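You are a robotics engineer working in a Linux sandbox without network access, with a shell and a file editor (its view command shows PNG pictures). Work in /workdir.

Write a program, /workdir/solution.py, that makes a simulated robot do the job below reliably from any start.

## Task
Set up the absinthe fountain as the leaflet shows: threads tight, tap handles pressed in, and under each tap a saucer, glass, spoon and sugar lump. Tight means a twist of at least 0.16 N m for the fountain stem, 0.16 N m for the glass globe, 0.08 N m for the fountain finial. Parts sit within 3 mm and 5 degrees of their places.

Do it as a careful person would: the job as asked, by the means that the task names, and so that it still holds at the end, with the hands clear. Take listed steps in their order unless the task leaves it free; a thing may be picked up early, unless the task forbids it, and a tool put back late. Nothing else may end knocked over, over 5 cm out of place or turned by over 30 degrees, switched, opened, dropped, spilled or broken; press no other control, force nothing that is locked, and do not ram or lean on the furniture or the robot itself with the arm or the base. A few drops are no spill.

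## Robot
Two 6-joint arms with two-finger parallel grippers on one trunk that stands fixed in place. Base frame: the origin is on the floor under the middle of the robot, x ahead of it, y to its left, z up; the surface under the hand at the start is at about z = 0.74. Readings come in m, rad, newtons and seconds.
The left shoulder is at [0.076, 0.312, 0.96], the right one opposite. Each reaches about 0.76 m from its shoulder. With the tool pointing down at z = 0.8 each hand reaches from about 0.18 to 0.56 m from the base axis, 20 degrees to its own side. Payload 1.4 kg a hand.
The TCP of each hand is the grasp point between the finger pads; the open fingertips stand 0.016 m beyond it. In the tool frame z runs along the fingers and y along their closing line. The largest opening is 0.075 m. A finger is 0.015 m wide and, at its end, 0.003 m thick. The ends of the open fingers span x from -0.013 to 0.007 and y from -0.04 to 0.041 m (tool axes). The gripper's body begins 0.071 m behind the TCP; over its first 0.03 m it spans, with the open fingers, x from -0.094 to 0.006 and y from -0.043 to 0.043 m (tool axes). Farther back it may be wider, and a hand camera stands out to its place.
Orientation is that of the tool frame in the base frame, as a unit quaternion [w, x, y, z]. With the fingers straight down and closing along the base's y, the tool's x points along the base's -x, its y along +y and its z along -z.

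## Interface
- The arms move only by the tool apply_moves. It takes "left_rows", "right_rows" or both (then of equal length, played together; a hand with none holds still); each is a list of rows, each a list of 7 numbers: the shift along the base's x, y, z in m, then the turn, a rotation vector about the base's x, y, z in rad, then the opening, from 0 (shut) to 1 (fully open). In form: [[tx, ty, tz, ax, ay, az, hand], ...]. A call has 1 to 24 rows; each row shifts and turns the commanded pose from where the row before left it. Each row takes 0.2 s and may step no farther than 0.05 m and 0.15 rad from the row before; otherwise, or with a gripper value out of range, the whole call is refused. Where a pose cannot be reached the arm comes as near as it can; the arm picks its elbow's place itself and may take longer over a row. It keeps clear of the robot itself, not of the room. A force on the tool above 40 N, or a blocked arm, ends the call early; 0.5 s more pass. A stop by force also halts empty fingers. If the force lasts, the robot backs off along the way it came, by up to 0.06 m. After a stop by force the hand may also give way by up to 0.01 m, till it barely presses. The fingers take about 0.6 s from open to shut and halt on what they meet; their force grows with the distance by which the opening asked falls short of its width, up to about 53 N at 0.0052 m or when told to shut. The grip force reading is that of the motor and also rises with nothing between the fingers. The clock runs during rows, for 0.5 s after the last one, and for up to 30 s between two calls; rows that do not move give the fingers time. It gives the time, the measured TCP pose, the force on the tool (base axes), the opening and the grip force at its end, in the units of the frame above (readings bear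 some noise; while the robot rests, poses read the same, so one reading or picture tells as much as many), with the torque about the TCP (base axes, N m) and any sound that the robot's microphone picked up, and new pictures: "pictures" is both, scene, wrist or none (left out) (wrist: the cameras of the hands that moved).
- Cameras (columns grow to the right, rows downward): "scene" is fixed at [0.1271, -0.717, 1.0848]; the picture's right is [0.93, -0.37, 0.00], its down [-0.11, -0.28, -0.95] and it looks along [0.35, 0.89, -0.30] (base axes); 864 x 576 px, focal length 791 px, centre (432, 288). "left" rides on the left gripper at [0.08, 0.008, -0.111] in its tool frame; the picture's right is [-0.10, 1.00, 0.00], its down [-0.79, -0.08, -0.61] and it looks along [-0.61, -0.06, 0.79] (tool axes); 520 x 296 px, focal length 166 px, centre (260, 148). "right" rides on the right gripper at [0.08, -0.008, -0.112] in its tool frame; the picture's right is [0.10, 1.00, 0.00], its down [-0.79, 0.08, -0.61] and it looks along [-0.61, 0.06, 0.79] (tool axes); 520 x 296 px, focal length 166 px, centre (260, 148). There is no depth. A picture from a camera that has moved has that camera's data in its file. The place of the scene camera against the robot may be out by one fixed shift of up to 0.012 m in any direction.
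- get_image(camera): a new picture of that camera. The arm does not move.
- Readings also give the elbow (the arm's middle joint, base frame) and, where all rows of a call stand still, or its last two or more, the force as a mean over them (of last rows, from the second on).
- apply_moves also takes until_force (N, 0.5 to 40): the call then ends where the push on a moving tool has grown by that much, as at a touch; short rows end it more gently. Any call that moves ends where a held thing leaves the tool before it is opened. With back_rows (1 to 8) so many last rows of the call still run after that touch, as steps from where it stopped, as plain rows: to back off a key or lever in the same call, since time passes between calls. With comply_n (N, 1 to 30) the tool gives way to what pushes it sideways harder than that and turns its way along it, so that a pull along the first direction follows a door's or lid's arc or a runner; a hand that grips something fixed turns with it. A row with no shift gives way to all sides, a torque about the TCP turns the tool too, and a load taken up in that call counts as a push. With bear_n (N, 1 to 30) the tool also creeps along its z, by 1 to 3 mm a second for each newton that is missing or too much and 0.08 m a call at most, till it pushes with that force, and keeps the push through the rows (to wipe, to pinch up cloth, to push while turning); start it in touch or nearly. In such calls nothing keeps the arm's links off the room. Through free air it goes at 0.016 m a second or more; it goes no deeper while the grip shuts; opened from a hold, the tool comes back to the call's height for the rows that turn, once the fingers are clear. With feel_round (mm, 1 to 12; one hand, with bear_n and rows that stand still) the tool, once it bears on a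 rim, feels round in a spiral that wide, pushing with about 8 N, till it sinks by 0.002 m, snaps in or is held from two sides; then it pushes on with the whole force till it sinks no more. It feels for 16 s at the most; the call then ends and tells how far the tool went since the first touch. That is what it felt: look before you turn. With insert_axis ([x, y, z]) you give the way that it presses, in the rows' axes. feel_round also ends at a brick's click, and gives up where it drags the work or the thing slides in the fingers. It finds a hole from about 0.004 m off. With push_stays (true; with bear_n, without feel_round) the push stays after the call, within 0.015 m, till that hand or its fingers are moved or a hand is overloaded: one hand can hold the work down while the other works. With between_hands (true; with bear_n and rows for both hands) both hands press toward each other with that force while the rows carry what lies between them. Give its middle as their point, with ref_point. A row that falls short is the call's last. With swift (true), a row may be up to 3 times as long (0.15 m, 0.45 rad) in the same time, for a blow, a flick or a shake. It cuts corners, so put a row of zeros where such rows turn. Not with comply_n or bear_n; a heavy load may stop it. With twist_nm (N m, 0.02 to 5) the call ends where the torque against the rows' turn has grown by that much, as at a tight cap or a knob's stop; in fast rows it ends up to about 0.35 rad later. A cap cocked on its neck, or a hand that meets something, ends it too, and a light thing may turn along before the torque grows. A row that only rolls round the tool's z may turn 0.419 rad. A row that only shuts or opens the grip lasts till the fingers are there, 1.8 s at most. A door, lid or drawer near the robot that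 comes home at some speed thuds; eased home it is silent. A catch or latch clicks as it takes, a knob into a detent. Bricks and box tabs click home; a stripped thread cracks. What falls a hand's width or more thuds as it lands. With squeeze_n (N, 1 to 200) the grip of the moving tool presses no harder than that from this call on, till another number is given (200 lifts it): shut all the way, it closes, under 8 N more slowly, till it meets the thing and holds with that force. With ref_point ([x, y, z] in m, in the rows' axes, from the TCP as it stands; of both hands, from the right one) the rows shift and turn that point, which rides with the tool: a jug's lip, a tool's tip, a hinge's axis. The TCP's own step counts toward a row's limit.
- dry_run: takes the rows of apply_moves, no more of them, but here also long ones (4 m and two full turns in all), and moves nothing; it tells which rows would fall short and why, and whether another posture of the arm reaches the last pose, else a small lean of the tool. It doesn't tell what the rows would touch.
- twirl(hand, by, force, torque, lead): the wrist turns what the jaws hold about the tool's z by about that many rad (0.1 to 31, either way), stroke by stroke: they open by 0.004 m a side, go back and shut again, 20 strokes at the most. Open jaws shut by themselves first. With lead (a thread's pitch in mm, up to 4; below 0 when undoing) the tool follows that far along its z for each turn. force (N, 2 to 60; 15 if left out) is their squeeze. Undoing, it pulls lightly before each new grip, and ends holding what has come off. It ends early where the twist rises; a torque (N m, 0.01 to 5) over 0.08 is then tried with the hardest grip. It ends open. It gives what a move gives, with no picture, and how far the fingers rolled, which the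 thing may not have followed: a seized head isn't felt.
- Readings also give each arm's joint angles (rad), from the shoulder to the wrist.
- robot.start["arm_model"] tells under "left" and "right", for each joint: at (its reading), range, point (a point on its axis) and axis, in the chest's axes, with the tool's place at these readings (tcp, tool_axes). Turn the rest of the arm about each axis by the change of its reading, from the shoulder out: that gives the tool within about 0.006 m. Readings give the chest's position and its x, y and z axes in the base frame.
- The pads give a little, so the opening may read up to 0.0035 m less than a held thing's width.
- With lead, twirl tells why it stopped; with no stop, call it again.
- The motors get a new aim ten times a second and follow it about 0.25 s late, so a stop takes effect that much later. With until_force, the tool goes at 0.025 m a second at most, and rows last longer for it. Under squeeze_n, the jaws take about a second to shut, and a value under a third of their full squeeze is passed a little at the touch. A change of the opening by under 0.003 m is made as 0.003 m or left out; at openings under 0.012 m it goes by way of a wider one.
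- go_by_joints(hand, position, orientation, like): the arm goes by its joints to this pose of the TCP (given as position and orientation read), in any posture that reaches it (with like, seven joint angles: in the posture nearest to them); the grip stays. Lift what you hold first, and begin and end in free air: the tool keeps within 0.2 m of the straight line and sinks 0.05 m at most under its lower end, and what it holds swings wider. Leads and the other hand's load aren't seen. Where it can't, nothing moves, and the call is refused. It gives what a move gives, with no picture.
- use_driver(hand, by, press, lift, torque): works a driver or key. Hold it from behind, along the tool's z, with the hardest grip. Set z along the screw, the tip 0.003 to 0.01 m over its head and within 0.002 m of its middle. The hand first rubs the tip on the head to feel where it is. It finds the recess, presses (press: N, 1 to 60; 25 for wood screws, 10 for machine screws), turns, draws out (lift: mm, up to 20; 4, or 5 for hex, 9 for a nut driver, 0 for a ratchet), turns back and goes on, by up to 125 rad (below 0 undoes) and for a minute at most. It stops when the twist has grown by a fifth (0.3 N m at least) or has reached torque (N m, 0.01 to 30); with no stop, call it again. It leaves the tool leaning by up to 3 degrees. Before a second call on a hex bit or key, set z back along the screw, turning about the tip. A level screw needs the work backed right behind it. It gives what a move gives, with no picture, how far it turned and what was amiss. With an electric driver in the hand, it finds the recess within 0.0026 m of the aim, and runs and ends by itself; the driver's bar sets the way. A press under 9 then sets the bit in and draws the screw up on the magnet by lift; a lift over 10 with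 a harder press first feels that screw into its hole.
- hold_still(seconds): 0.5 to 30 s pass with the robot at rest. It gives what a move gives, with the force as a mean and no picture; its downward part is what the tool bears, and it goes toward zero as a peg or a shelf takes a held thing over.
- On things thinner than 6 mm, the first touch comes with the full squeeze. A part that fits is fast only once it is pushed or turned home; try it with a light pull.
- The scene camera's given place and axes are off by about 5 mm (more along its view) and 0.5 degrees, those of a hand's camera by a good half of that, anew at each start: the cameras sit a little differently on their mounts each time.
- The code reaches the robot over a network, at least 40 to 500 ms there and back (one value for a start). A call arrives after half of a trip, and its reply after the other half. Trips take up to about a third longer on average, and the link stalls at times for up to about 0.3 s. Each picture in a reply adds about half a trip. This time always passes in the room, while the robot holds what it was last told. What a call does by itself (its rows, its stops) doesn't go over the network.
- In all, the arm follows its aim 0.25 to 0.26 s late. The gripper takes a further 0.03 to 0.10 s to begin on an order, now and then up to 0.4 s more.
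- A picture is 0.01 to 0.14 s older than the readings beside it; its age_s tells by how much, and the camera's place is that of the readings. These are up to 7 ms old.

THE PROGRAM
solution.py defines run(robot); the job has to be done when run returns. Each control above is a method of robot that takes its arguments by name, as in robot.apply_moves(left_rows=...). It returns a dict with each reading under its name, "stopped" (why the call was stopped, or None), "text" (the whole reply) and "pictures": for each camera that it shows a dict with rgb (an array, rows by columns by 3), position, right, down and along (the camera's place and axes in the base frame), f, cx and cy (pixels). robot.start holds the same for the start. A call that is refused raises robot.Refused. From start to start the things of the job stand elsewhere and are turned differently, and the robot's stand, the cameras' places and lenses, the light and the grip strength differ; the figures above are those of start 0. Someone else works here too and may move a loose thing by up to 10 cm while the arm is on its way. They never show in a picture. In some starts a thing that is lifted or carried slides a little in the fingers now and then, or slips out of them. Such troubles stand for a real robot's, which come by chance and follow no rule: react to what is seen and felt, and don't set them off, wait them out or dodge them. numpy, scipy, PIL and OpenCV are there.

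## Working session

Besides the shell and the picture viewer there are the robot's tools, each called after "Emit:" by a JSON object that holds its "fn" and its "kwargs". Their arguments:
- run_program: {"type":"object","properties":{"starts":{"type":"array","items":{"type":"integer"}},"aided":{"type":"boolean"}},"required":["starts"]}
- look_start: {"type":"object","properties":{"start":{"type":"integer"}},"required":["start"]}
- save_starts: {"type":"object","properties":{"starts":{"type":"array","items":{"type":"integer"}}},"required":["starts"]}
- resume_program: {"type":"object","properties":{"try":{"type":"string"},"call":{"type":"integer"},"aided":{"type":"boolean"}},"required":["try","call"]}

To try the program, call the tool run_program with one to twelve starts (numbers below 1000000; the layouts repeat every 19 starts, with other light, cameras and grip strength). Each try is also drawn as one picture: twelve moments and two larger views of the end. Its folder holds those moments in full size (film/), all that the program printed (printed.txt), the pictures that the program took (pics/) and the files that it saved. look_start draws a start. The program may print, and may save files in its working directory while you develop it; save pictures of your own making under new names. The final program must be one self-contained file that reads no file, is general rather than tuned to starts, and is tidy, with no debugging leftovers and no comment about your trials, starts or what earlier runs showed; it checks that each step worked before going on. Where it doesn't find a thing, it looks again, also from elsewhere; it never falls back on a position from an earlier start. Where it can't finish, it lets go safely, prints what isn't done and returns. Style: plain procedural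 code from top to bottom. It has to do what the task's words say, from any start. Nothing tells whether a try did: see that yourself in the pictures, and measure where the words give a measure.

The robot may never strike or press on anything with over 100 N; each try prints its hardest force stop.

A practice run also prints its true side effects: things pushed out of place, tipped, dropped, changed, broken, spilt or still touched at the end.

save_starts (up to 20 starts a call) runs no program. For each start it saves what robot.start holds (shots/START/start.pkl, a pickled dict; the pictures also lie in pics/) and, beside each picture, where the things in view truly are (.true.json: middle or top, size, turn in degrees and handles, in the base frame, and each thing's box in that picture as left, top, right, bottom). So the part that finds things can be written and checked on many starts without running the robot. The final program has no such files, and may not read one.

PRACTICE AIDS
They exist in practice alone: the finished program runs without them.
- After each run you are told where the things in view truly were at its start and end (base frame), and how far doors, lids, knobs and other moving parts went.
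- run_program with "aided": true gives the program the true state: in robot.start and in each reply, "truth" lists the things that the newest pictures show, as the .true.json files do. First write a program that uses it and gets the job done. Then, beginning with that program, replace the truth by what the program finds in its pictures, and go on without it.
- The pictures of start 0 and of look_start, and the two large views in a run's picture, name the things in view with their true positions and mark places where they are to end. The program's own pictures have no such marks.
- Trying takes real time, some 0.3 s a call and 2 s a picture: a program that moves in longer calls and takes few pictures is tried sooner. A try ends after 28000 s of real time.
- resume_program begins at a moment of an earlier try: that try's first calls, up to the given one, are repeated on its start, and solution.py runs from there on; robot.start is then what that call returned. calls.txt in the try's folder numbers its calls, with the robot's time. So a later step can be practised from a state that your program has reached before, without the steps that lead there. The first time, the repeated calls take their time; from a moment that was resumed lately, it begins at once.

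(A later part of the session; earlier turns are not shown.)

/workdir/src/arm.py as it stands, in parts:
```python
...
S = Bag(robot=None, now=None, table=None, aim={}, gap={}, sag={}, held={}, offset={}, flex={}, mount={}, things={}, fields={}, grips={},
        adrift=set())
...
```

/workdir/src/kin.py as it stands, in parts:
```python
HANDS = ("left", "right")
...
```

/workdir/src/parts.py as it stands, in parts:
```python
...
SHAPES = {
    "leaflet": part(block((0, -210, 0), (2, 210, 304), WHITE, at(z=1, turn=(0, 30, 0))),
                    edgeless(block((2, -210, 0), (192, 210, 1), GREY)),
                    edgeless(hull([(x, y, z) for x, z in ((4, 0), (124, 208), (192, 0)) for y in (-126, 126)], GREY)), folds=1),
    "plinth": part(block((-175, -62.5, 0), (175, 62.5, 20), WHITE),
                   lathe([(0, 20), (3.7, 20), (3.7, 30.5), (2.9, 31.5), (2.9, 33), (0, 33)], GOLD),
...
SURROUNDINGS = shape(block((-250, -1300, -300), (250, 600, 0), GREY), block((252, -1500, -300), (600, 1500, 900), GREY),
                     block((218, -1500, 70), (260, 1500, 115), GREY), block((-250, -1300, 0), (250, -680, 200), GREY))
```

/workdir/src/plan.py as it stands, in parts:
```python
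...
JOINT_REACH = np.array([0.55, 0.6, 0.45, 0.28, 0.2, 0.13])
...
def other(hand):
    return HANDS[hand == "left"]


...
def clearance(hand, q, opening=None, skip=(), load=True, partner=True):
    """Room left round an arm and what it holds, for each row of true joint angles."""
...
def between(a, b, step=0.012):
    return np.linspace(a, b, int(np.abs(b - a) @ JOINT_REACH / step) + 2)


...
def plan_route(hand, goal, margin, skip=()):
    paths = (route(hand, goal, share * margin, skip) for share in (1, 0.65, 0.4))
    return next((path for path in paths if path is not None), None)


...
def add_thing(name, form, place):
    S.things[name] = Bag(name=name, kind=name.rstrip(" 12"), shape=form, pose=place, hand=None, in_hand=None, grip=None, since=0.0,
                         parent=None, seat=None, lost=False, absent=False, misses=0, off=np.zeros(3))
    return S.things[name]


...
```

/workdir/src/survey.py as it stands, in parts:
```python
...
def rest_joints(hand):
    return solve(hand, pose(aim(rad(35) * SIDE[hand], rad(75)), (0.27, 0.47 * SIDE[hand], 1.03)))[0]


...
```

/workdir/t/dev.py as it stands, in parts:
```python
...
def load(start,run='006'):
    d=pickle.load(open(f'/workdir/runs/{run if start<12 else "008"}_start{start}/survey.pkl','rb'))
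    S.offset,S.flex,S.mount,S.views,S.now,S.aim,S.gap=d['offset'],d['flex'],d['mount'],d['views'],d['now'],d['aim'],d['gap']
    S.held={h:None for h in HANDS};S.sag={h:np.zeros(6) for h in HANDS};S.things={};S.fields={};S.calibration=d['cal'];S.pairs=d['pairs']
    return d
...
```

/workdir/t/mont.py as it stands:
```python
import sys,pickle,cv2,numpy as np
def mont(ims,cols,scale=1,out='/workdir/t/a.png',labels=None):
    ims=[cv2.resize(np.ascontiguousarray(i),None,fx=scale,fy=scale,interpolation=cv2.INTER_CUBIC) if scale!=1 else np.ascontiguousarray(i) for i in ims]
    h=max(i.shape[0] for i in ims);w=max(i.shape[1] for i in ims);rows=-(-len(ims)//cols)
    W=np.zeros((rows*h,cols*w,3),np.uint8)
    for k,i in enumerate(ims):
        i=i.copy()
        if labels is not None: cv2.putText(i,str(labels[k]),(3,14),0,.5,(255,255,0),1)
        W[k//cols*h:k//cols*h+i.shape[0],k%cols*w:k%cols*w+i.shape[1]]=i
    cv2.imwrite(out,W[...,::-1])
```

```bash
cd /workdir; cat src/handle.py src/job.py
```

```text
SQUEEZE = {"stem": 60, "bar": 40, "washer": 6, "globe": 35, "glass": 40, "sugar": 6}
TWIST_GRIP = {"stem": 1.4, "globe": 0.47, "finial": 1.0}


def joints_for(hand, T):
    q, reach = solve(hand, T)
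    if np.min(reach) < -0.03:
        raise Trouble(f"a pose is out of the {hand} arm's reach")
    return q


def set_fingers(hand, opening, **options):
    send(hand, [aimed(hand)] * 3, opening, **options)


def reach_round(thing, hand, grip, way, from_afar=True):
    """Brings the open fingers round a thing, looking at it anew on the way there."""
    park(other(hand))
    thing.pose, S.gap[hand], views = way.place, grip.opening, []
    back = -(way.place @ grip.frame)[:3, 2]
    shifts = way.empty[-1] + np.array([0.05 * (back + up()), 0.07 * up(), 0.07 * back, 0.03 * (back + up())])
    q, reach = solve(hand, shifted(way.place @ grip.frame, shifts))
    for shift in [*shifts[(reach > 0) & (clearance(hand, q) > 0.02) & from_afar][:1], way.empty[-1]]:
        travel(hand, joints_for(hand, shifted(thing.pose @ grip.frame, shift)))
        views.append(look(hand))
        check_place(thing, views)
        if norm(carry(thing.pose, grip.contact) - carry(way.place, grip.contact)) > 0.008 or difference(thing.shape, way.place, thing.pose)[1] > 0.12:
            raise Trouble(f"the {thing.name} lies otherwise than was thought")
    settle(hand, joints_for(hand, shifted(thing.pose @ grip.frame, way.empty[-1])), tolerance=0.0015)
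    follow(hand, joints_for(hand, shifted(thing.pose @ grip.frame, np.r_[way.empty[::-1], [np.zeros(3)]])), 0.3)
    settle(hand, joints_for(hand, thing.pose @ grip.frame), tolerance=0.0015)
    check_place(thing, views + [snap(hand)], 0.002)
    settle(hand, joints_for(hand, thing.pose @ grip.frame))


def has_hold(hand, width):
    return max(width - 0.005, 0.4 * width) < gap(hand) < 1.1 * width + 0.004


def withdraw(hand, opening, shifts):
    """Opens the fingers and draws them straight away."""
    T = tool(hand)
    set_fingers(hand, opening)
    follow(hand, solve(hand, shifted(T, shifts))[0], 0.3)


def pick(thing, move):
    hand, grip = move.hand, move.grip
    reach_round(thing, hand, grip, move.start)
    set_fingers(hand, 0, squeeze_n=SQUEEZE.get(thing.kind, 30))
    log("  shut, expected %.1f" % (grip.width * 1000), felt(hand))  # dev
    if not has_hold(hand, grip.width):
        withdraw(hand, grip.opening, move.start.empty)
        raise Trouble(f"the fingers did not close on the {thing.name}")
    T, grip.width = tool(hand), gap(hand)
    thing.in_hand = inv(T) @ thing.pose
    thing.in_hand[1, 3] -= carry(thing.in_hand, grip.contact)[1]
    thing.hand, thing.grip, thing.parent, S.held[hand] = hand, grip, None, thing
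    follow(hand, solve(hand, shifted(T, move.start.loaded))[0], 0.3)
    check_hold(thing, [look(hand)])


def over(thing, place, heights):
    """Joint angles that hold a thing at heights over a place."""
    return joints_for(thing.hand, shifted(place, np.multiply.outer(heights, up())) @ inv(thing.in_hand))


def height_over(thing, place):
    return (world_pose(thing)[:3, 3] - place[:3, 3]) @ up()


def lower(thing, place, height, tolerance=0.0008):
    """Brings a held thing's foot straight up or down, and then precisely, to a height over a place; tells whether it met nothing."""
    follow(thing.hand, over(thing, place, np.linspace(height_over(thing, place), height, 5)[1:]), 0.25)
    return settle(thing.hand, over(thing, place, height), thing.in_hand[:3, 3], tolerance)


def lift_off(thing, place, height, why):
    follow(thing.hand, over(thing, place, np.linspace(height_over(thing, place), height, 8)[1:]), 0.25)
    raise Trouble(f"the {thing.name} {why}")


def creep(thing, place, bottom):
    """Lowers a held thing in short, corrected steps till it is down at a height over a place or rests on something.

    It gives how far aside its foot was at the last free step.
    """
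    top = height_over(thing, place)
    heights = np.linspace(top, bottom - 0.003, max(int((top - bottom) / 0.0017), 0) + 4)
    goals, foot = over(thing, place, heights), world_pose(thing)[:3, 3] - place[:3, 3]
    for last, goal, height in zip(goals, goals[1:], heights[1:]):
        free = height_over(thing, place)
        nudge(thing.hand, goal, thing.in_hand[:3, 3], goal - last)
        if height_over(thing, place) < free - 0.001:
            foot = world_pose(thing)[:3, 3] - place[:3, 3]
        if not bottom < height_over(thing, place) < height + 0.0035:
            break
    return horizontal(foot)


def feel_in(thing, place, mouth):
    """Dabs a held thing on the likeliest spots round its place till it sinks past the mouth; gives the place as it was felt, or None."""
    spots = 0.0013 * rng.normal(size=(400, 2)) @ S.table[:3, :2].T
    odds, spot = np.ones(len(spots)), np.zeros(3)
    for _ in range(7):
        aside = spot + creep(thing, shifted(place, spot), mouth - 0.003)
        log("  dab", spot * 1000, aside * 1000, "h %.1f mouth %.1f" % (height_over(thing, place) * 1000, mouth * 1000), felt(thing.hand))  # dev
        if height_over(thing, place) < mouth - 0.0025:
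            return shifted(place, (spot + aside * (thing.grip.contact[2] < 0.06)) / 2)
        odds *= 0.15 + 0.85 * ramp(norm(spots - aside, axis=1), 0.0007, 0.0016)
        spot = spots[((norm(spots - spots[:, None], axis=2) < 0.001) @ odds).argmax()]
        lower(thing, shifted(place, spot), height_over(thing, place) + 0.003)
    return None


def insert(thing, place, mouth):
    """Takes a held thing from just over the mouth down to its place; gives that place as it was felt."""
    felt_place = feel_in(thing, place, mouth)
    for height in [*np.arange(mouth - 0.018, 0.004, -0.025), 0]:
        if felt_place is not None and height_over(thing, place) > height + 0.002:
            follow(thing.hand, over(thing, felt_place, np.linspace(height_over(thing, place), height, 4)[1:]), 0.25)
            log("  at %.1f" % (height * 1000), (world_pose(thing)[:3, 3] - place[:3, 3]) * 1000, felt(thing.hand))  # dev
            if height_over(thing, place) > height + 0.005:
                felt_place = feel_in(thing, felt_place, height_over(thing, place))
    if felt_place is None:
        lift_off(thing, place, mouth + 0.012, "did not go in")
    return felt_place


def release(thing, place, way):
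    """Leaves a held thing at its place; the weight of a heavy one is handed over before the fingers open."""
    hand, q = thing.hand, over(thing, place, 0.0)
    let_go(thing)
    if thing.shape.mass > 0.1:
        follow(hand, q, 0.25)
    thing.pose = place
    withdraw(hand, thing.grip.opening, way.empty)


def hover(thing, way):
    """Carries a held thing to the top of its way down."""
    park(other(thing.hand))
    travel(thing.hand, over(thing, way.place, way.loaded[-1] @ up()), 0.8, 0.035)


def check_carried(thing, way, views):
    """Makes sure that a thing over its place still sits in the fingers as it did when its way was planned."""
    check_hold(thing, views)
    shift, turn = difference(thing.shape, way.in_hand, thing.in_hand)
    if shift > 0.008 or turn > 0.12:
        sunk = way.loaded[-1] @ up() - height_over(thing, way.place)
        follow(thing.hand, solve(thing.hand, shifted(tool(thing.hand), np.clip(sunk, 0, 0.03) * up()))[0], 0.3)
        raise Trouble(f"the {thing.name} moved in the fingers")


def put_down(thing, way):
    hand = thing.hand
    hover(thing, way)
    check_carried(thing, way, [look(hand)])
    lower(thing, way.place, 0.0005, 0.0012)
    release(thing, way.place, way)
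    check_place(thing, [look(hand)], 0.004)


def post_helper(thing, way, point, parent):
    """Brings the other hand's camera to where it sees a point across the view of the working hand; tells whether it could."""
    hand, helper = thing.hand, other(thing.hand)
    T = way.place @ inv(thing.in_hand)
    facing = solve(hand, shifted(T, np.array([np.zeros(3), way.empty[-1]])))[0]
    own = carry(tool(hand), S.mount[hand][:3, 3]) - point
    goal = viewpoint(helper, point, 0.35, [own, -own], [parent.name], facing=facing)
    if goal is not None:
        travel(helper, goal)
        send(helper, [aimed(helper)])
    return goal is not None


def align(thing, parent, views):
    """Fits a held thing and what it is to go on together, starting from several heights."""
    pairs = [(holding(thing), resting(parent)) for _ in range(3)]
    for (carried, base), lift in zip(pairs, (0, 0.003, -0.003)):
        carried.place = carried.start @ pose(p=lift * EZ)
        fit([carried, base], views)
    carried, base = max(pairs, key=lambda pair: pair[0].support + pair[1].support)
    note("align", thing, carried, views); note("align", parent, base, views)  # dev
    if not borne_out(parent, base):
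        lose(family(parent)[-1], "is not where it was")
    thing.in_hand = carried.place
    shift_thing(parent, base.place)


def inspect(thing, views):
    """Fits a thing that has been left on its seat; gives how far it is off sideways and upward (m), and turned (rad)."""
    parent = thing.parent
    for again in (False, True):
        if again:
            views = glance(middle(thing), 3, skip=[t.name for t in family(thing)])
        placed, base = guess(thing.shape, thing.pose, doubt(thing.pose, 0.003, 0.003, 0.04, 0.08, up()), [thing.name]), resting(parent, 0.001 if parent.parent else 0.003)
        fit([placed, base], views, (0.008, 0.006, 0.004, 0.002, 0.001, 0.0005, 0.0003)[0 if again else 2:])
        note("inspect", thing, placed, views); note("inspect", parent, base, views)  # dev
        if placed.counts.max(initial=0) >= 15 and borne_out(thing, placed):
            break
    else:
        if borne_out(parent, base) or not parent.parent:
            thing.parent = None
        lose(family(thing)[-1], "is not where it was put")
    thing.pose = parent.pose @ inv(base.place) @ placed.place
    off = thing.pose[:3, 3] - (parent.pose @ thing.seat)[:3, 3]
    turned = difference(thing.shape, parent.pose @ thing.seat, thing.pose)[1]
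    log("  off", off * 1000, "%.1f deg" % (turned * 57.3))  # dev
    return horizontal(off), off @ up(), turned


def press(thing, place):
    """Pushes a held thing home, harder each time till it snaps in; the push is taken off again within the same move."""
    hand, q = thing.hand, over(thing, place, 0.0)
    for force in FITTINGS[thing.kind].push * np.array([0.6, 0.72, 0.85, 1]):
        send(hand, [motor_aim(hand, q, share * force, place[:3, 3]) for share in np.interp(np.arange(1, 25), [0, 10, 15, 24], [0, 1, 1, 0.05])])
        log("  press", force, (world_pose(thing)[:3, 3] - place[:3, 3]) * 1000, felt(hand))  # dev
        if "snap" in S.now["text"] or "click" in S.now["text"]:
            break


def start_thread(thing, place, mouth):
    """Turns a held part onto its thread under a light push, and makes sure that a pull no longer lifts it; gives where it then stands."""
    hand, foot = thing.hand, place[:3, 3]
    places = place @ pose(axis_turn(2, -np.linspace(0, FITTINGS[thing.kind].start, 9)))
    q = joints_for(hand, places @ inv(thing.in_hand))
    follow(hand, q, 0.3, 5 + 9.81 * thing.shape.mass, foot)
    low = height_over(thing, place)
    log("  turned", (world_pose(thing)[:3, 3] - place[:3, 3]) * 1000, felt(hand))  # dev
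    follow(hand, q[-1], 0.25, -3.5, foot)
    log("  pulled", (world_pose(thing)[:3, 3] - place[:3, 3]) * 1000, felt(hand))  # dev
    if height_over(thing, place) > low + 0.003:
        lift_off(thing, places[-1], mouth + 0.012, "did not catch its thread")
    return places


def twist_on(thing, hand):
    """The twist with which a thing resists a clockwise turn; a high one is the mean of three readings."""
    twists = []
    while len(twists) < (3 if sum(twists) > 0.07 else 1):
        if twists:
            send(hand, [aimed(hand)])
        twists.append((S.now[hand + "_moment"] + np.cross(tool(hand)[:3, 3] - thing.pose[:3, 3], S.now[hand + "_force"])) @ up())
    return np.mean(twists)


def tighten(thing):
    """Screws a started part down, stroke by stroke, till it has twice stood firm against well over the twist that it needs.

    The fingers squeeze so lightly that they slip before the work is moved.
    """
    how, stroke = FITTINGS[thing.kind], turning_grip(thing, FITTINGS[thing.kind].bear)
    hand, grip, twists, firm = stroke.hand, stroke.grip, [], 0
    log("===== tighten", thing.name, hand, "c%.1f" % stroke.cost, grip.contact * 1000, len(stroke.angles), "pitch %.0f" % np.degrees(np.arcsin(-grip.frame[2, 2])))  # dev
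    reach_round(thing, hand, grip, stroke)
    seat = thing.parent.pose @ thing.seat
    for _ in range(int(50 / stroke.angles[-1])):
        slips = (np.array(twists) > 0.12).sum()
        set_fingers(hand, 0, squeeze_n=min(TWIST_GRIP[thing.kind] / grip.width * 1.06 ** min(slips, 8), 60))
        if not has_hold(hand, grip.width):
            break
        sink = np.clip(0.0002 * stroke.angles, 0, max(height_over(thing, seat), 0))
        q = joints_for(hand, thing.pose @ pose(axis_turn(2, -stroke.angles), -np.outer(sink, EZ)) @ grip.frame)
        for first in range(1, len(q), 2):
            last = min(first + 1, len(q) - 1)
            follow(hand, q[first:last + 1], 0.8, how.bear, thing.pose[:3, 3])
            twists.append(twist_on(thing, hand))
            firm += twists[-1] > 1.25 * how.thread + np.clip(np.median(twists), 0, 0.05)
            if firm == 2:
                break
        log("  stroke", " ".join("%.2f" % t for t in twists[-(last + 1) // 2:]), (tool(hand)[:3, 3] - fk(hand, q[last])[:3, 3]) * 1000, felt(hand))  # dev
        follow(hand, q[last], 0.25)
        thing.pose = shifted(thing.pose, -sink[last] * up())
        if thing.kind == "finial":
            shift_thing(thing.parent, shifted(thing.parent.pose, horizontal((tool(hand) - fk(hand, q[last]))[:3, 3])))
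        set_fingers(hand, grip.opening)
        follow(hand, joints_for(hand, thing.pose @ pose(axis_turn(2, -stroke.angles[last::-1])) @ grip.frame), 0.9)
        if firm == 2:
            break
        settle(hand, joints_for(hand, thing.pose @ grip.frame), tolerance=0.0015, tries=2)
    withdraw(hand, grip.opening, stroke.empty)
    if firm < 2:
        raise Trouble(f"the {thing.name} did not come tight")
    return [hand]


def mount(thing, parent, way):
    """Carries a held thing over its seat, lines it up by sight, and leaves it there; gives the hands that can see it."""
    how, hand = FITTINGS[thing.kind], thing.hand
    relative, mouth = inv(parent.pose) @ way.place, way.loaded[-1] @ up() - 0.012
    hover(thing, way)
    hands = [hand] + [other(hand)] * post_helper(thing, way, way.place[:3, 3] + (mouth + 0.004) * up(), parent)
    for height in (mouth + 0.004, mouth + 0.0029):
        views = [snap(each) for each in hands]
        if height > mouth + 0.003 or abs(gap(hand) - thing.grip.width) > 0.0006:
            check_carried(thing, way, views)
        align(thing, parent, views)
        place = parent.pose @ relative
        settle(hand, over(thing, place, height_over(thing, place)), thing.in_hand[:3, 3], 0.002)
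        if not lower(thing, place, height, 0.0006) and height_over(thing, place) > height + 0.003:
            lift_off(thing, place, mouth + 0.02, "met something over its seat")
    if how.feels:
        place = insert(thing, place, mouth)
    else:
        lower(thing, place, 0.0005)
    if how.push:
        place = shifted(place, -how.stop * up())
        press(thing, place)
    if how.start:
        park(other(hand))
        places = start_thread(thing, place, mouth)
        place, way.empty = places[-1], way.empty @ (places[-1] @ inv(place))[:3, :3].T
    release(thing, place, way)
    return hands
STEPS = [("stem", "plinth", at(z=20)), ("bar", "stem", at(z=210)), ("washer", "bar", at(z=18.4)), ("globe", "bar", at(z=21.4)),
         ("handle 1", "bar", at(86, 0, 8.7)), ("handle 2", "bar", at(-86, 0, 8.7)), ("guard", "globe", at(z=20.5)),
         ("finial", "lid", at(z=28)), ("lid", "globe", at(z=132.4)),
         ("saucer 1", "plinth", at(117.5, 0, 15)), ("saucer 2", "plinth", at(-117.5, 0, 15)),
         ("glass 1", "saucer 1", at(z=4.5)), ("glass 2", "saucer 2", at(z=4.5)),
         ("spoon 1", "glass 1", at(z=125, turn=(0, 0, 90))), ("spoon 2", "glass 2", at(z=125, turn=(0, 0, 90))),
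         ("sugar 1", "spoon 1", at(z=2)), ("sugar 2", "spoon 2", at(z=2))]
STOCK = ["plinth", "leaflet", "saucer 1", "saucer 2", "holder", "bar", "bar stand", "rack", "washer", "washer stand", "lid", "stem", "dish",
         "finial", "handle 1", "handle 2", "spoon 1", "spoon 2", "globe", "glass 1", "glass 2", "guard", "sugar 1", "sugar 2"]


def take_stock(views):
    """Finds the table and everything on it; what the pictures do not show counts as lost."""
    S.table, S.things = pose(p=TABLE_Z * EZ), {}
    find_table(views)
    for name in STOCK:
        kind, low, high = name.rstrip(" 12"), -TABLE_HALF - 0.02, TABLE_HALF + 0.02
        if kind == "sugar" and not S.things["dish"].lost:
            low, high = carry(inv(S.table), middle(S.things["dish"]))[:2] + np.array([[-0.03], [0.03]])
        result = search(kind, views, low, high)
        thing = add_thing(name, SHAPES[kind], result.place if result else S.table)
        thing.lost = thing.absent = not result or result.score < 0.15
        thing.misses = 4 * thing.lost
        log("  stock", name, "%.2f" % (result.score if result else 0), carry(inv(S.table), middle(thing)) * 1000)  # dev
        if kind in ("plinth", "dish"):
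            level_table(views)
    S.fields.clear()
    add_thing("room", SURROUNDINGS, S.table)
    plinth = S.things["plinth"]
    plinth.pose = min(like_places(plinth.shape, plinth.pose), key=lambda place: place[1, 0])


def aside(thing, goal=None, away=None):
    """Free spots for a thing, the likeliest first: on its way to a goal, or away from a point that is to be cleared."""
    spots = free_spots(thing)
    cost = 4 * norm(spots[:, :3, 3] - middle(thing), axis=1) + 2 * (spots[:, 2, 2] < 0.9) + rng.exponential(0.3, len(spots))
    cost += 10 * (norm(spots[:, :2, 3] - S.things["plinth"].pose[:2, 3], axis=1) < 0.25)
    if goal:
        cost += np.minimum(promise(thing, spots, {hand: hold_costs(hand, thing, goal) for hand in HANDS}), 8)
    if away is not None:
        cost += 10 * (norm(spots[:, :2, 3] - away[:2], axis=1) < 0.22)
    if thing.hand:
        T = spots[:, None] @ like_places(thing.shape, np.eye(4)) @ inv(thing.in_hand)
        low = over_table(thing.hand, T.reshape(-1, 4, 4), np.full(T[..., 0, 0].size, thing.grip.opening)).reshape(T.shape[:2]) < 0
        cost += 20 * ((solve(thing.hand, T)[1] < 0.05) | low).all(1)
    else:
        here = site(thing.shape, thing.pose, count=36)
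        cost += np.minimum(promise(thing, spots, {hand: hold_costs(hand, thing, here) for hand in HANDS}), 30)
    return [spot_site(thing, spot) for spot in spots[np.argsort(cost)[:25]]]


def set_aside(thing, goal=None):
    """Puts a held thing down wherever its grip allows."""
    way = next(filter(None, (landing(thing, spot) for spot in aside(thing, goal))), None)
    if way is None:
        raise Trouble(f"there is no spot to put the {thing.name} down")
    log("===== aside", thing.name, way.place[:3, 3] * 1000)  # dev
    put_down(thing, way)


def blocker_of(thing):
    """The loose part without which the hands get at a thing best, or None."""
    here, gains = site(thing.shape, thing.pose, count=36), {}
    near = [t for t in S.things.values() if t.kind in HOLDS and t is not thing and not t.parent and norm(middle(t) - middle(thing)) < 0.22]
    for each in near:
        each.absent = True
        gains[each.name] = sum(np.exp(-hold_costs(hand, thing, here)[0] / 3).sum() for hand in HANDS) * (1 + middle(each)[2] - middle(thing)[2])
        each.absent = False
    return max(near, key=lambda each: gains[each.name], default=None)


def fetch(thing, goal):
    """Picks a thing up, or first what is in the way of that; gives the site that it is to be carried to."""
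    move = plan_move(thing, goal)
    if move is None:
        blocker = blocker_of(thing)
        moves = (plan_move(blocker, spot, 0) for spot in aside(blocker, away=middle(thing))[:3]) if blocker else ()
        thing, move = blocker, next(filter(None, moves), None)
    if move is None:
        raise Trouble("no grip is within reach")
    log("=====", thing.name, told(move), "final" if move.site is goal else "stop")  # dev
    pick(thing, move)
    return None if move.site is goal else move.site


def advance(thing, parent, seat, plan):
    """Takes the next step that brings a thing onto its seat; tells whether it sits there then."""
    held, how, hands = S.held["left"] or S.held["right"], FITTINGS[thing.kind], []
    for each in list(S.things.values()):
        if each.lost:
            relocate(each)
    if thing.parent is None:
        goal = seat_site(thing, parent, seat if how.feels else inv(parent.pose) @ shifted(parent.pose @ seat, -parent.off / 2))
        if held is None:
            plan.stop = fetch(thing, goal)
            return False
        way = landing(held, plan.stop or goal) if plan.stop or held is thing else None
        if way is None:
            set_aside(held, goal if held is thing else None)
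        elif plan.stop:
            put_down(held, way)
        if thing.hand is None:
            return False
        hands = mount(thing, parent, way)
        thing.parent, thing.seat, plan.tight = parent, seat, False
        if not how.thread:
            rest = min(like_places(thing.shape, parent.pose @ seat), key=lambda place: norm(place - thing.pose))
            thing.pose = shifted(rest, horizontal(thing.pose[:3, 3] - rest[:3, 3]))
    if how.thread and not plan.tight:
        checkpoint(thing.name + "_started")  # dev
        hands, plan.tight = tighten(thing), True
    if thing.kind == "finial":
        del S.things[thing.name]
        parent.kind, parent.shape = "crowned lid", SHAPES["crowned lid"]
        return True
    aside_by, above, turned = inspect(thing, [look(hand) for hand in hands])
    leeway = 1 + 0.08 * plan.troubles
    if not how.thread and (norm(aside_by) > 0.0022 * leeway or abs(above) > 0.0026 * leeway or turned > 0.06 * leeway):
        thing.parent = None
        raise Trouble(f"the {thing.name} sits off its place")
    thing.pose, thing.off = shifted(parent.pose @ seat, aside_by), parent.off + aside_by
    return True


def install(name, parent_name, seat):
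    thing, parent, plan = S.things[name], S.things[parent_name], Bag(stop=None, tight=False, troubles=0)
    for _ in range(30):
        try:
            if advance(thing, parent, seat, plan):
                checkpoint(name.replace(" ", ""))  # dev
                return
        except Trouble as trouble:
            log("TROUBLE", trouble)  # dev
            plan.troubles += 1
            if plan.troubles > 8:
                raise
    raise Trouble(f"the {name} could not be brought to its place")
```

```bash
cd /workdir; cat t/h.py t/dev.py t/g2.py t/x23.py t/mk.py t/ed.py
```

```text
import pickle,time,traceback
np.set_printoptions(precision=1,suppress=True,linewidth=220)
START=int(os.getcwd().split('start')[-1].split('_')[0]) if 'start' in os.getcwd() else 0
LOGF=open('log.txt','a');CALLS=[];COUNT=[0];KEPT=[]
def log(*a): print('%5.0f'%S.now['clock'],*a,file=LOGF,flush=True)
class Counted:
    def __init__(s,r): s.r=r;s.start=r.start;s.Refused=r.Refused
    def __getattr__(s,n):
        def f(**k):
            out=getattr(s.r,n)(**k);COUNT[0]+=1
            CALLS.append((COUNT[0],n,k,{a:b for a,b in out.items() if a not in('pictures','arm_model','text')},{h:S.aim[h].copy() for h in HANDS}))
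            extra=[l for l in out['text'].split('\n') if l and not l.startswith(('left_','right_','clock','chest','left joints allow','right joints allow','stops so far'))]
            if extra and n!='get_image': log('   #%d'%COUNT[0],n,' | '.join(extra)[:260])
            return out
        return f
def load_state(point):
    d=pickle.load(open(point,'rb'));things=d.pop('things');held=d.pop('held');COUNT[0]=d.pop('count');d.pop('last');S.__dict__.update(d);S.things={}
    for n,t in things.items(): add_thing(n,SURROUNDINGS if n=='room' else SHAPES[t['kind']],t['pose']).__dict__.update(t)
    for t in S.things.values(): t.parent=S.things.get(t.parent)
    S.held={h:S.things.get(n) for h,n in held.items()}
def restore(robot,point=None):
    begin(Counted(robot))
    if point:
        load_state(point);return
    d=pickle.load(open(f'/workdir/runs/{"006" if START<12 else "008"}_start{START}/survey.pkl','rb'))
    S.offset,S.flex,S.mount=d['offset'],d['flex'],d['mount'];S.things={}
    S.table,P=pickle.load(open(f'/workdir/t/found{START}.pkl','rb'))
    for n,p in P.items(): add_thing(n,SHAPES[n.rstrip(' 12')],p)
    add_thing('room',SURROUNDINGS,S.table)
    pl=S.things['plinth']
    if pl.pose[1,0]>0: pl.pose=pl.pose@at(turn=(0,0,180))
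def things_state():
    return {n:{k:(v.name if k=='parent' and v else v) for k,v in t.__dict__.items() if k!='shape'} for n,t in S.things.items() if n=='room' or t.kind in SHAPES}
def checkpoint(name):
    d={k:v for k,v in S.__dict__.items() if k not in('robot','now','views','fields','grips','things','held','pairs')}
    d['things']=things_state();d['held']={h:t and t.name for h,t in S.held.items()};d['count']=COUNT[0];d['last']=S.now if 'pictures' not in S.now else {k:v for k,v in S.now.items() if k!='pictures'}
    name+='_%d'%COUNT[0]*os.path.exists(f'cp_{name}.pkl');pickle.dump(d,open(f'cp_{name}.pkl','wb'));log('checkpoint',name,'call',COUNT[0],'cpu %.0f'%time.process_time())
SHOTS=[]
def shot(v,items,X,r,label='',skip=()):
    z=unit(X-v.pose[:3,3]);x=unit(np.cross(z,EZ));T=pose(np.stack([x,np.cross(z,x),z],1),X);xs=np.linspace(-r,r,320);ys=xs[30:290];eye=v.pose[:3,3]
    u=np.float32(project(v,carry(T,np.stack([*np.meshgrid(xs,ys),np.zeros((len(ys),len(xs)))],-1)))[0]);im=cv2.remap(v.rgb,u[...,0],u[...,1],cv2.INTER_CUBIC)
    for form,place in items:
        e=edges_in(v,form,place,screens_before(v,carry(place,form.centre),form.size,skip),most=150);d=e.points-eye;L=carry(inv(T),eye+d*(((X-eye)@z)/(d@z))[:,None])
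        for a,b,_ in L: cv2.circle(im,(int((a-xs[0])/(xs[1]-xs[0])*16),int((b-ys[0])/(xs[1]-xs[0])*16)),11,(0,255,0),-1,cv2.LINE_AA,4)
    os.makedirs('ov',exist_ok=True);cv2.putText(im,'%d %s'%(len(SHOTS),label),(3,14),0,.45,(255,255,0),1);cv2.imwrite('ov/%03d.jpg'%len(SHOTS),im[...,::-1]);SHOTS.append(label)
def note(what,thing,r,views):
    k=len(SHOTS);os.makedirs('fits',exist_ok=True)
    for v,f in list(zip(views,r.frames))[-2 if what in('align','inspect') else -1:]: shot(v,[(r.form,f@r.place)],carry(f@r.place,r.form.centre),r.form.size*1.15+.006,what+' '+thing.name,r.skip)
    for v in views:
        if not hasattr(v,'saved'): v.saved=len(KEPT);KEPT.append(1);pickle.dump({a:(cv2.imencode('.png',b)[1] if a in('rgb','mask') else b) for a,b in v.__dict__.items()},open('fits/v%03d.pkl'%v.saved,'wb'))
    pickle.dump(dict(what=what,name=thing.name,start=r.start,place=r.place,prior=r.prior,hand=r.hand,views=[v.saved for v in views],things=things_state(),table=S.table),open('fits/f%03d.pkl'%k,'wb'))
    log('  [%d]'%k,what,thing.name,dpose(r.start,r.place),'sup',(r.each*100).astype(int),r.counts.astype(int))
def dpose(A,B):
    return ('d%s r%s'%((B[:3,3]-A[:3,3])*1000,np.degrees(rotvec(B[:3,:3]@A[:3,:3].T)))).replace('  ',' ').replace('[ ','[')
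def felt(hand):
    return 'F%s M%s gap %.1f grip %.0f'%(np.array(S.now.get(hand+'_mean force',S.now[hand+'_force'])),S.now[hand+'_moment'],gap(hand)*1000,S.now[hand+'_grip_force'])
def told(m):
    p=lambda w:np.degrees(np.arcsin(-(w.place@m.grip.frame)[2,2]))
    return '%s c%.1f at %s w%.0f/%.0f p%.0f/%.0f to %s'%(m.hand,m.cost,m.grip.contact*1000,m.grip.width*1000,m.grip.opening*1000,p(m.start),p(m.end),m.end.place[:3,3]*1000)
def run(robot):
    try: main(robot)
    except Exception: log(traceback.format_exc());print(traceback.format_exc()[-150:])
    log('end cpu %.0f'%time.process_time());pickle.dump(CALLS,open('calls.pkl','wb'))
def tr(*names):
    r=S.robot.apply_moves(left_rows=[[0,0,0,0,0,0,S.gap['left']/MAX_GAP]],pictures='scene');S.now=r
    return ' '.join('%s %s %s/%s'%(t['name'].split()[-1],(np.array(t['centre'])*1000).astype(int),t.get('yaw'),t.get('tilt')) for t in r.get('truth',[]) if t['name'].split()[-1] in names)
_relocate=relocate;LOST=[0,3]
def relocate(thing):
    LOST[0]+=1
    if time.process_time()>400 or LOST[0]>LOST[1]: raise RuntimeError('cpu')
    _relocate(thing)
import os
os.environ['OPENBLAS_NUM_THREADS']='1'
import sys,pickle,time,glob,json
sys.path.insert(0,'/workdir/t')
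for _m in open('/workdir/src/ORDER').read().split():
    exec(compile(open(f'/workdir/src/{_m}.py').read(),f'/workdir/src/{_m}.py','exec'))
from mont import mont
np.set_printoptions(precision=3,suppress=True,linewidth=200)
def reset():
    for h in HANDS: S.offset[h]=np.zeros(6);S.flex[h]=USUAL_FLEX.copy();S.mount[h]=nominal_mount(h);S.held[h]=None
def truth(start):
    out={}
    for c in ['scene','left','right']:
        for t in json.load(open(f'/workdir/shots/{start%19}/pics/000_{c}.true.json'))['things']:
            out[(t['name'],tuple(t['centre']))]=t
    return list(out.values())
def load(start,run='006'):
    d=pickle.load(open(f'/workdir/runs/{run if start<12 else "008"}_start{start}/survey.pkl','rb'))
    S.offset,S.flex,S.mount,S.views,S.now,S.aim,S.gap=d['offset'],d['flex'],d['mount'],d['views'],d['now'],d['aim'],d['gap']
    S.held={h:None for h in HANDS};S.sag={h:np.zeros(6) for h in HANDS};S.things={};S.fields={};S.calibration=d['cal'];S.pairs=d['pairs']
    return d
def cloud():
    P=S.pairs;V=S.views
    first=np.cumsum([0]+[len(v.spots) for v in V[:30]]);spots=np.concatenate([v.spots for v in V[:30]]);T=np.array([v.pose for v in V])
    a=np.einsum('nij,nj->ni',T[P[:,0],:3,:3],spots[first[P[:,0]]+P[:,1]]);b=np.einsum('nij,nj->ni',T[P[:,2],:3,:3],spots[first[P[:,2]]+P[:,3]])
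    ca,cb=T[P[:,0],:3,3],T[P[:,2],:3,3];n=np.cross(a,b);nn=(n*n).sum(1)
    ta=(np.cross(cb-ca,b)*n).sum(1)/nn;tb=(np.cross(cb-ca,a)*n).sum(1)/nn
    ok=(nn>0.3**2)&(ta>0.05)&(tb>0.05)&(ta<.6)&(tb<.6)
    return ((ca+a*ta[:,None]+cb+b*tb[:,None])/2)[ok]
def rectify(v,T,xs,ys):
    G=np.stack([*np.meshgrid(xs,ys),np.zeros((len(ys),len(xs)))],-1)
    u,d=project(v,G@T[:3,:3].T+T[:3,3]);u=np.float32(u);u[d<.02]=-99
    return cv2.remap(v.rgb,u[...,0],u[...,1],cv2.INTER_CUBIC),cv2.remap(1-hand_mask(v),u[...,0],u[...,1],cv2.INTER_NEAREST)>0,d
def ortho(views,T,xs,ys):
    A=[]
    for v in views:
        im,ok,d=rectify(v,T,xs,ys);A.append(np.where((ok&(d<.5))[...,None],np.float32(im),np.nan))
    import warnings;warnings.simplefilter('ignore')
    return np.uint8(np.nan_to_num(np.nanmedian(A,0)))
def grid(im,xs,ys,step,every=1):
    im=np.ascontiguousarray(im);ov=im.copy()
    for ax,vals in enumerate((xs,ys)):
        for k in range(int(np.ceil(min(vals)/step)),int(np.floor(max(vals)/step))+1):
            p=int(round((k*step-vals[0])/(vals[1]-vals[0])))
            cv2.line(ov,*([(p,0),(p,9999)] if ax==0 else [(0,p),(9999,p)]),(0,255,255) if k%every==0 else (0,140,140),1)
            if k%every==0: cv2.putText(im,'%g'%round(k*step*1000),(p+2,10) if ax==0 else (0,p-2),0,.38,(255,255,0),1);cv2.putText(ov,'%g'%round(k*step*1000),(p+2,10) if ax==0 else (0,p-2),0,.38,(255,255,0),1)
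    return cv2.addWeighted(im,.7,ov,.3,0)
def close():
    load(0);return pickle.load(open('/workdir/runs/007_start0/close.pkl','rb'))
def facing(v,X,up=EZ):
    z=unit(X-v.pose[:3,3]);x=unit(np.cross(z,up));return pose(np.stack([x,np.cross(z,x),z],1),X)
def upgrade(V):
    for v in V:
        if hasattr(v,'tools'): v.mask=hand_mask(v);continue
        P=v.pose.copy();T=v.tool.copy();q=v.q.copy()
        v.time=1.0;v.gaps={v.hand:v.gap,other(v.hand):.075};v.facing=rest_joints(other(v.hand))-S.offset[other(v.hand)];v.facing_torque=np.zeros(6)
        place_view(v);v.pose,v.tool,v.q=P,T,q;v.tools[v.hand]=T;prepare(v)
    return V
def overlay(v,items,X,r,size=380,aspect=.76,up=EZ,skip=()):
    T=facing(v,X,up);xs=np.linspace(-r,r,size);k=int(size*(1-aspect)/2);ys=xs[k:size-k];im=rectify(v,T,xs,ys)[0];eye=v.pose[:3,3]
    for form,place in items:
        e=edges_in(v,form,place,screens_before(v,carry(place,form.centre),form.size,skip),most=600);d=e.points-eye;P=eye+d*(((X-eye)@T[:3,2])/(d@T[:3,2]))[:,None];L=carry(inv(T),P)
        for (x,y,_),o in zip(L,e.outline): cv2.circle(im,(int((x-xs[0])/(xs[1]-xs[0])*16),int((y-ys[0])/(xs[1]-xs[0])*16)),12,(0,255,0) if o else (255,0,255),-1,cv2.LINE_AA,4)
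    return im
def found(s):
    load(s);upgrade(S.views);S.table,P=pickle.load(open(f'/workdir/t/found{s}.pkl','rb'))
    for n,p in P.items(): add_thing(n,SHAPES[n.rstrip(' 12')],p)
    add_thing('room',SURROUNDINGS,S.table)
def topview(scale=450,extra=()):
    im=np.full((int(.75*scale),int(1.45*scale),3),30,np.uint8);px=lambda P:np.int32(np.c_[(.98-P[:,1])*scale,(.88-P[:,0])*scale])
    cv2.fillConvexPoly(im,cv2.convexHull(px(carry(S.table,TABLE.corners))),(70,75,85))
    for h in HANDS:
        for r in (.5,.6,.7): cv2.circle(im,tuple(px(np.array([[.06,.3*SIDE[h]]]))[0]),int(r*scale),(0,110,0) if h=='left' else (110,0,0),1)
    col={GOLD:(230,180,0),STEEL:(170,190,200),GLASS:(90,200,230),WHITE:(235,235,235),WOOD:(150,100,60),RED:(255,0,0),BLUE:(0,0,255),BLACK:(0,0,0),GREY:(120,120,120)}
    A=[(carry(t.pose,t.shape.skin),t.shape.paints) for t in S.things.values() if t.kind in SHAPES]+[(P,np.full(len(P),RED)) for P in extra]
    P=np.concatenate([a for a,_ in A]);M=np.concatenate([m for _,m in A]);o=np.argsort(P[:,2])
    for (u,v),m in zip(px(P[o]),M[o]): cv2.circle(im,(int(u),int(v)),0,col[m],-1)
    return im
def state(run,cp):
    d=pickle.load(open(f'/workdir/runs/{run}/cp_{cp}.pkl','rb'));things=d.pop('things');held=d.pop('held');S.__dict__.update(d);S.things={}
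    for n,t in things.items(): add_thing(n,SURROUNDINGS if n=='room' else SHAPES[n.rstrip(' 12')],t['pose']).__dict__.update(t)
    S.held={h:S.things.get(n) for h,n in held.items()}
    C=pickle.load(open(f'/workdir/runs/{run}/calls.pkl','rb'));S.now=[c[3] for c in C if c[0]<=S.count and c[1]!='get_image'][-1]
    S.views=pickle.load(open(f'/workdir/runs/{run}/views.pkl','rb'));return S.views
def dpose(A,B):
    return 'd%s r%s'%(((B[:3,3]-A[:3,3])*1000).round(1),np.degrees(rotvec(B[:3,:3]@A[:3,:3].T)).round(2))
def fitload(run,k):
    d=glob.glob(f'/workdir/runs/{run}*')[0];f=pickle.load(open(f'{d}/fits/f{k:03d}.pkl','rb'));S.table=f['table'];S.things={};S.fields={}
    for n,t in f['things'].items(): add_thing(n,SURROUNDINGS if n=='room' else SHAPES[t['kind'].replace('ghost ','')],t['pose']).__dict__.update(t)
    for t in S.things.values(): t.parent=S.things.get(t.parent)
    S.held={h:next((t for t in S.things.values() if t.hand==h),None) for h in HANDS}
    V=[Bag(**{a:(cv2.imdecode(b,-1) if a in('rgb','mask') else b) for a,b in pickle.load(open(f'{d}/fits/v{i:03d}.pkl','rb')).items()}) for i in f['views']]
    return Bag(**f),S.things[f['name']],V
def crop(v,items,X,r,skip=(),n=400):
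    z=unit(X-v.pose[:3,3]);x=unit(np.cross(z,EZ));T=pose(np.stack([x,np.cross(z,x),z],1),X);xs=np.linspace(-r,r,n);eye=v.pose[:3,3]
    u=np.float32(project(v,carry(T,np.stack([*np.meshgrid(xs,xs),np.zeros((n,n))],-1)))[0]);im=cv2.remap(v.rgb,u[...,0],u[...,1],cv2.INTER_CUBIC)
    for form,place in items:
        e=edges_in(v,form,place,screens_before(v,carry(place,form.centre),form.size,skip),most=150);d=e.points-eye;L=carry(inv(T),eye+d*(((X-eye)@z)/(d@z))[:,None])
        for a,b,_ in L: cv2.circle(im,(int((a-xs[0])/(xs[1]-xs[0])*16),int((b-xs[0])/(xs[1]-xs[0])*16)),12,(0,255,0),-1,cv2.LINE_AA,4)
    return im
def note(*a): pass
def log(*a): print(*a)
def moment(run,k,cp,count=None):
    """state at fit k of a run (calibration from checkpoint cp), with the fit applied"""
    d=glob.glob(f'/workdir/runs/{run}*')[0];st=int(d.split('start')[-1])
    if cp: c=pickle.load(open(cp if '/' in cp else f'{d}/cp_{cp}.pkl','rb'))
    else: load(st);c=dict(adrift=set())
    for key in('things','held','last','count'): c.pop(key,0)
    S.__dict__.update(c);f,th,V=fitload(run,k);C=pickle.load(open(f'{d}/calls.pkl','rb'))
    last=[x for x in C if x[1]!='get_image' and x[3]['clock']<=V[-1].time+.01][-1];S.now=last[3];S.aim=last[4]
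    if f.hand: th.in_hand=f.place
    else: th.pose=f.place
    return f,th,V
def ghosts():
    G={n:add_thing('ghost '+n,S.things[n].shape,np.eye(4)) for n,p,seat in STEPS[:2]+STEPS[3:6]}
    for n,p,seat in STEPS[:2]+STEPS[3:6]: G[n].pose=(G[p].pose if p in G else S.things[p].pose)@seat;G[n].since=1e9
exec(open('/workdir/t/dev.py').read())
P=[]
def add(s,label,hand,a,b,gap_,margin):
    h=S.held[hand]
    P.append(dict(s=s,label=label,hand=hand,a=a,b=b,gap=gap_,margin=margin,table=S.table,things={n:(t.kind,t.pose.copy()) for n,t in S.things.items()},held=h and (h.name,h.in_hand)))
for s in eval(sys.argv[1]):
    found(s);pl=S.things['plinth']
    if pl.pose[1,0]>0: pl.pose=pl.pose@at(turn=(0,0,180))
    for n,p,seat in STEPS:
        t=S.things[n];par=S.things[p];t0=time.time();goal=seat_site(t,par,seat);out=[];worst=0
        for k in range(4):
            m=plan_move(t,goal)
            if not m: out.append('NONE');worst=99;break
            pit=lambda w:np.degrees(np.arcsin(-(w.place@m.grip.frame)[2,2]))
            out.append('%s c%.1f z%.0f p%.0f/%.0f'%(m.hand[0],m.cost,m.grip.contact[2]*1000,pit(m.start),pit(m.end)));worst=max(worst,m.cost)
            Q=lambda w,sh:solve(m.hand,shifted(w.place@m.grip.frame,sh))[0]
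            t.pose=m.start.place;add(s,n+' to',m.hand,rest_joints(m.hand),Q(m.start,m.start.empty[-1]),m.grip.opening,.02)
            t.in_hand=inv(m.grip.frame);S.held[m.hand]=t;add(s,n+' carry',m.hand,Q(m.start,m.start.loaded[-1]),Q(m.end,m.end.loaded[-1]),m.grip.width,.035);S.held[m.hand]=None
            t.pose=m.end.place;add(s,n+' back',m.hand,Q(m.end,m.end.empty[-1]),rest_joints(m.hand),m.grip.opening,.02)
            if m.site is goal: break
        if worst>9 or len(out)>2 or n[:5]=='glass': print('%2d %-9s %4.1fs %s'%(s,n,time.time()-t0,' => '.join(out)),flush=True)
        t.pose=par.pose@seat;t.parent=par
        if n=='finial': del S.things[n];par.kind='crowned lid';par.shape=SHAPES[par.kind]
pickle.dump(P,open('t/routes%s.pkl'%sys.argv[2],'wb'))
def main(robot):
    restore(robot)
    for n,p,seat in STEPS[:7]:
        t=S.things[n];t.parent=S.things[p];t.seat=seat
    ghosts={n:add_thing('ghost '+n,S.things[n].shape,np.eye(4)) for n,p,seat in STEPS[:2]+STEPS[3:6]}
    for n,p,seat in STEPS[:2]+STEPS[3:6]: ghosts[n].pose=(ghosts[p].pose if p in ghosts else S.things[p].pose)@seat;ghosts[n].since=1e9
    for n,p,seat in STEPS[:7]: S.things[n].parent=None
    for n,p,seat in STEPS[9:]+STEPS[7:8]:
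        try: install(n,p,seat)
        except (Trouble,Impasse) as e: log('FAILED',n,e);break
        log(tr('plinth',n.split()[0].replace('sugar','lump')))
import sys
parts=["import os\nos.environ['OPENBLAS_NUM_THREADS']='1'\n"]+[open(f'/workdir/src/{m}.py').read().strip('\n') for m in open('/workdir/src/ORDER').read().split()]
parts+=[open('/workdir/t/'+f).read() for f in sys.argv[1:]]
open('/workdir/solution.py','w').write('\n\n\n'.join(parts)+'\n')
def sub(p,*pairs):
    p='/workdir/src/'+p+'.py' if '/' not in p else p
    s=open(p).read()
    for a,b in pairs:
        assert s.count(a)==1,(p,a,s.count(a))
        s=s.replace(a,b)
    open(p,'w').write(s)
def func(p,name,text):
    import re
    p='/workdir/src/'+p+'.py';s=open(p).read()
    m=re.search(r'^def %s\(.*?(?=^\S|\Z)'%name,s,re.S|re.M);assert m,name
    s=s[:m.start()]+(text.strip('\n')+'\n\n\n' if text else '')+s[m.end():]
    open(p,'w').write(s.rstrip('\n')+'\n')
```

```bash
cd /workdir; cat > t/g5.py <<'EOF'
exec(open('/workdir/t/dev.py').read())
P=sum([pickle.load(open(f,'rb')) for f in sorted(glob.glob('t/routes[01].pkl'))],[])
def setup(p):
    if getattr(S,'_s',None)!=p['s']: load(p['s']);S._s=p['s']
    S.things={};S.table=p['table']
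    for n,(k,T) in p['things'].items(): add_thing(n,SURROUNDINGS if n=='room' else SHAPES[k],T)
    S.held={h:None for h in HANDS}
    if p['held']: t=S.things[p['held'][0]];t.in_hand=p['held'][1];t.hand=p['hand'];S.held[p['hand']]=t
    J={p['hand']:p['a'],other(p['hand']):rest_joints(other(p['hand']))}
    globals()['joints']=lambda h:J[h];globals()['gap']=lambda h:p['gap'];S.gap={h:p['gap'] for h in HANDS}
if __name__=='__main__':
    idx=eval(sys.argv[1]) if len(sys.argv)>1 else range(len(P));R=[]
    for i in idx:
        p=P[i];setup(p);t0=time.process_time();path=plan_route(p['hand'],p['b'],p['margin']);dt=time.process_time()-t0
        L=0;room=0
        if path is not None:
            full=np.r_[p['a'][None],path];L=(np.abs(np.diff(full,axis=0))@JOINT_REACH).sum()/max(np.abs(p['b']-p['a'])@JOINT_REACH,.2)
            Q=np.concatenate([between(a,b,.005) for a,b in zip(full,full[1:])]);c=clearance(p['hand'],Q);room=c.min()-min(c[0],c[-1],p['margin'])
        R.append((i,dt,path is None,L,0 if path is None else len(path),room))
        if path is None or dt>1.5: print(i,p['s'],p['label'],p['hand'],'%.1fs'%dt,'FAIL' if path is None else 'n%d L%.1f room %.0f'%(len(path),L,room*1000),flush=True)
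    R=np.array(R,float);print(len(R),'fails',R[:,2].sum(),'time',R[:,1].sum(),'direct',(R[:,4]==1).sum(),'meanL',R[R[:,4]>1,3].mean(),'worst room',R[:,5].min())
    np.save('t/g5.npy',R)
EOF
cat t/g2_1.txt | grep -v glass; tail -5 t/g2_0.txt; ls t/routes*; time python3 t/g5.py 2>&1 | tail -40
```

```text
 9 stem       0.9s NONE
11 sugar 2    8.1s l c3.0 z12 p40/40 => l c1.8 z12 p74/74 => l c2.3 z12 p54/54 => l c2.2 z12 p54/54
17 sugar 2    9.4s l c2.8 z12 p43/44 => l c2.8 z12 p44/44 => l c4.2 z12 p63/62
14 glass 1    0.6s l c1.3 z52 p28/28
14 glass 2    0.6s l c1.2 z47 p40/39
16 finial     1.0s NONE
16 glass 1    0.4s l c1.4 z52 p28/28
16 glass 2    0.3s l c1.9 z52 p27/28
t/routes1.pkl
340 11 glass 1 carry left 6.8s n6 L2.5 room -1
343 11 glass 2 carry left 2.9s n3 L1.8 room -0
346 11 spoon 1 carry left 1.7s n4 L2.9 room 0
352 11 sugar 1 carry right 4.9s FAIL
355 11 sugar 2 carry left 2.2s n3 L1.6 room 0
361 11 sugar 2 carry left 3.6s n3 L3.0 room -7
370 13 stem carry left 1.7s n2 L1.3 room 0
379 13 globe carry left 3.0s n1 L1.0 room 0
388 13 handle 2 carry left 1.6s n4 L1.5 room 0
403 13 saucer 1 carry left 5.3s FAIL
404 13 saucer 1 back left 1.6s FAIL
409 13 glass 1 carry left 3.2s n5 L1.9 room 0
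415 13 spoon 1 carry left 4.5s n5 L2.0 room 0
421 13 sugar 1 carry right 1.8s n3 L1.4 room -0
427 13 sugar 2 carry left 2.5s FAIL
430 15 stem carry left 2.5s n2 L1.1 room 0
439 15 globe carry left 5.2s n3 L1.1 room 0
451 15 handle 2 carry left 2.6s n3 L1.5 room 0
463 15 lid carry left 1.6s n3 L1.7 room 0
466 15 saucer 1 carry left 6.3s FAIL
472 15 glass 1 carry left 5.2s FAIL
475 15 glass 2 carry left 2.0s n3 L2.0 room 0
478 15 spoon 1 carry left 4.7s FAIL
484 15 sugar 1 carry right 1.6s n2 L1.0 room -0
487 15 sugar 2 carry left 3.2s FAIL
490 17 stem carry left 1.5s n4 L1.6 room 0
493 17 bar carry right 1.6s n3 L2.1 room 0
496 17 washer carry left 1.8s n2 L1.6 room 0
499 17 globe carry right 3.3s n3 L2.2 room 0
502 17 handle 1 carry right 1.6s n3 L1.2 room 0
508 17 handle 2 carry left 2.8s n3 L1.6 room 0
520 17 saucer 1 carry left 6.6s n4 L2.2 room 0
523 17 saucer 2 carry left 1.8s n3 L2.2 room 0
526 17 glass 1 carry left 3.9s n5 L3.3 room 0
529 17 glass 2 carry left 6.5s FAIL
532 17 spoon 1 carry left 4.0s FAIL
535 17 spoon 2 carry left 1.7s n2 L2.3 room 0
538 17 sugar 1 carry right 3.0s n2 L1.2 room -0
541 17 sugar 2 carry left 5.0s n3 L2.1 room 0
549 fails 26.0 time 449.2804688389998 direct 175 meanL 1.5215108718142936 worst room -0.011647959674333398
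real	8m6.150s
user	8m3.249s
sys	0m2.395s
```

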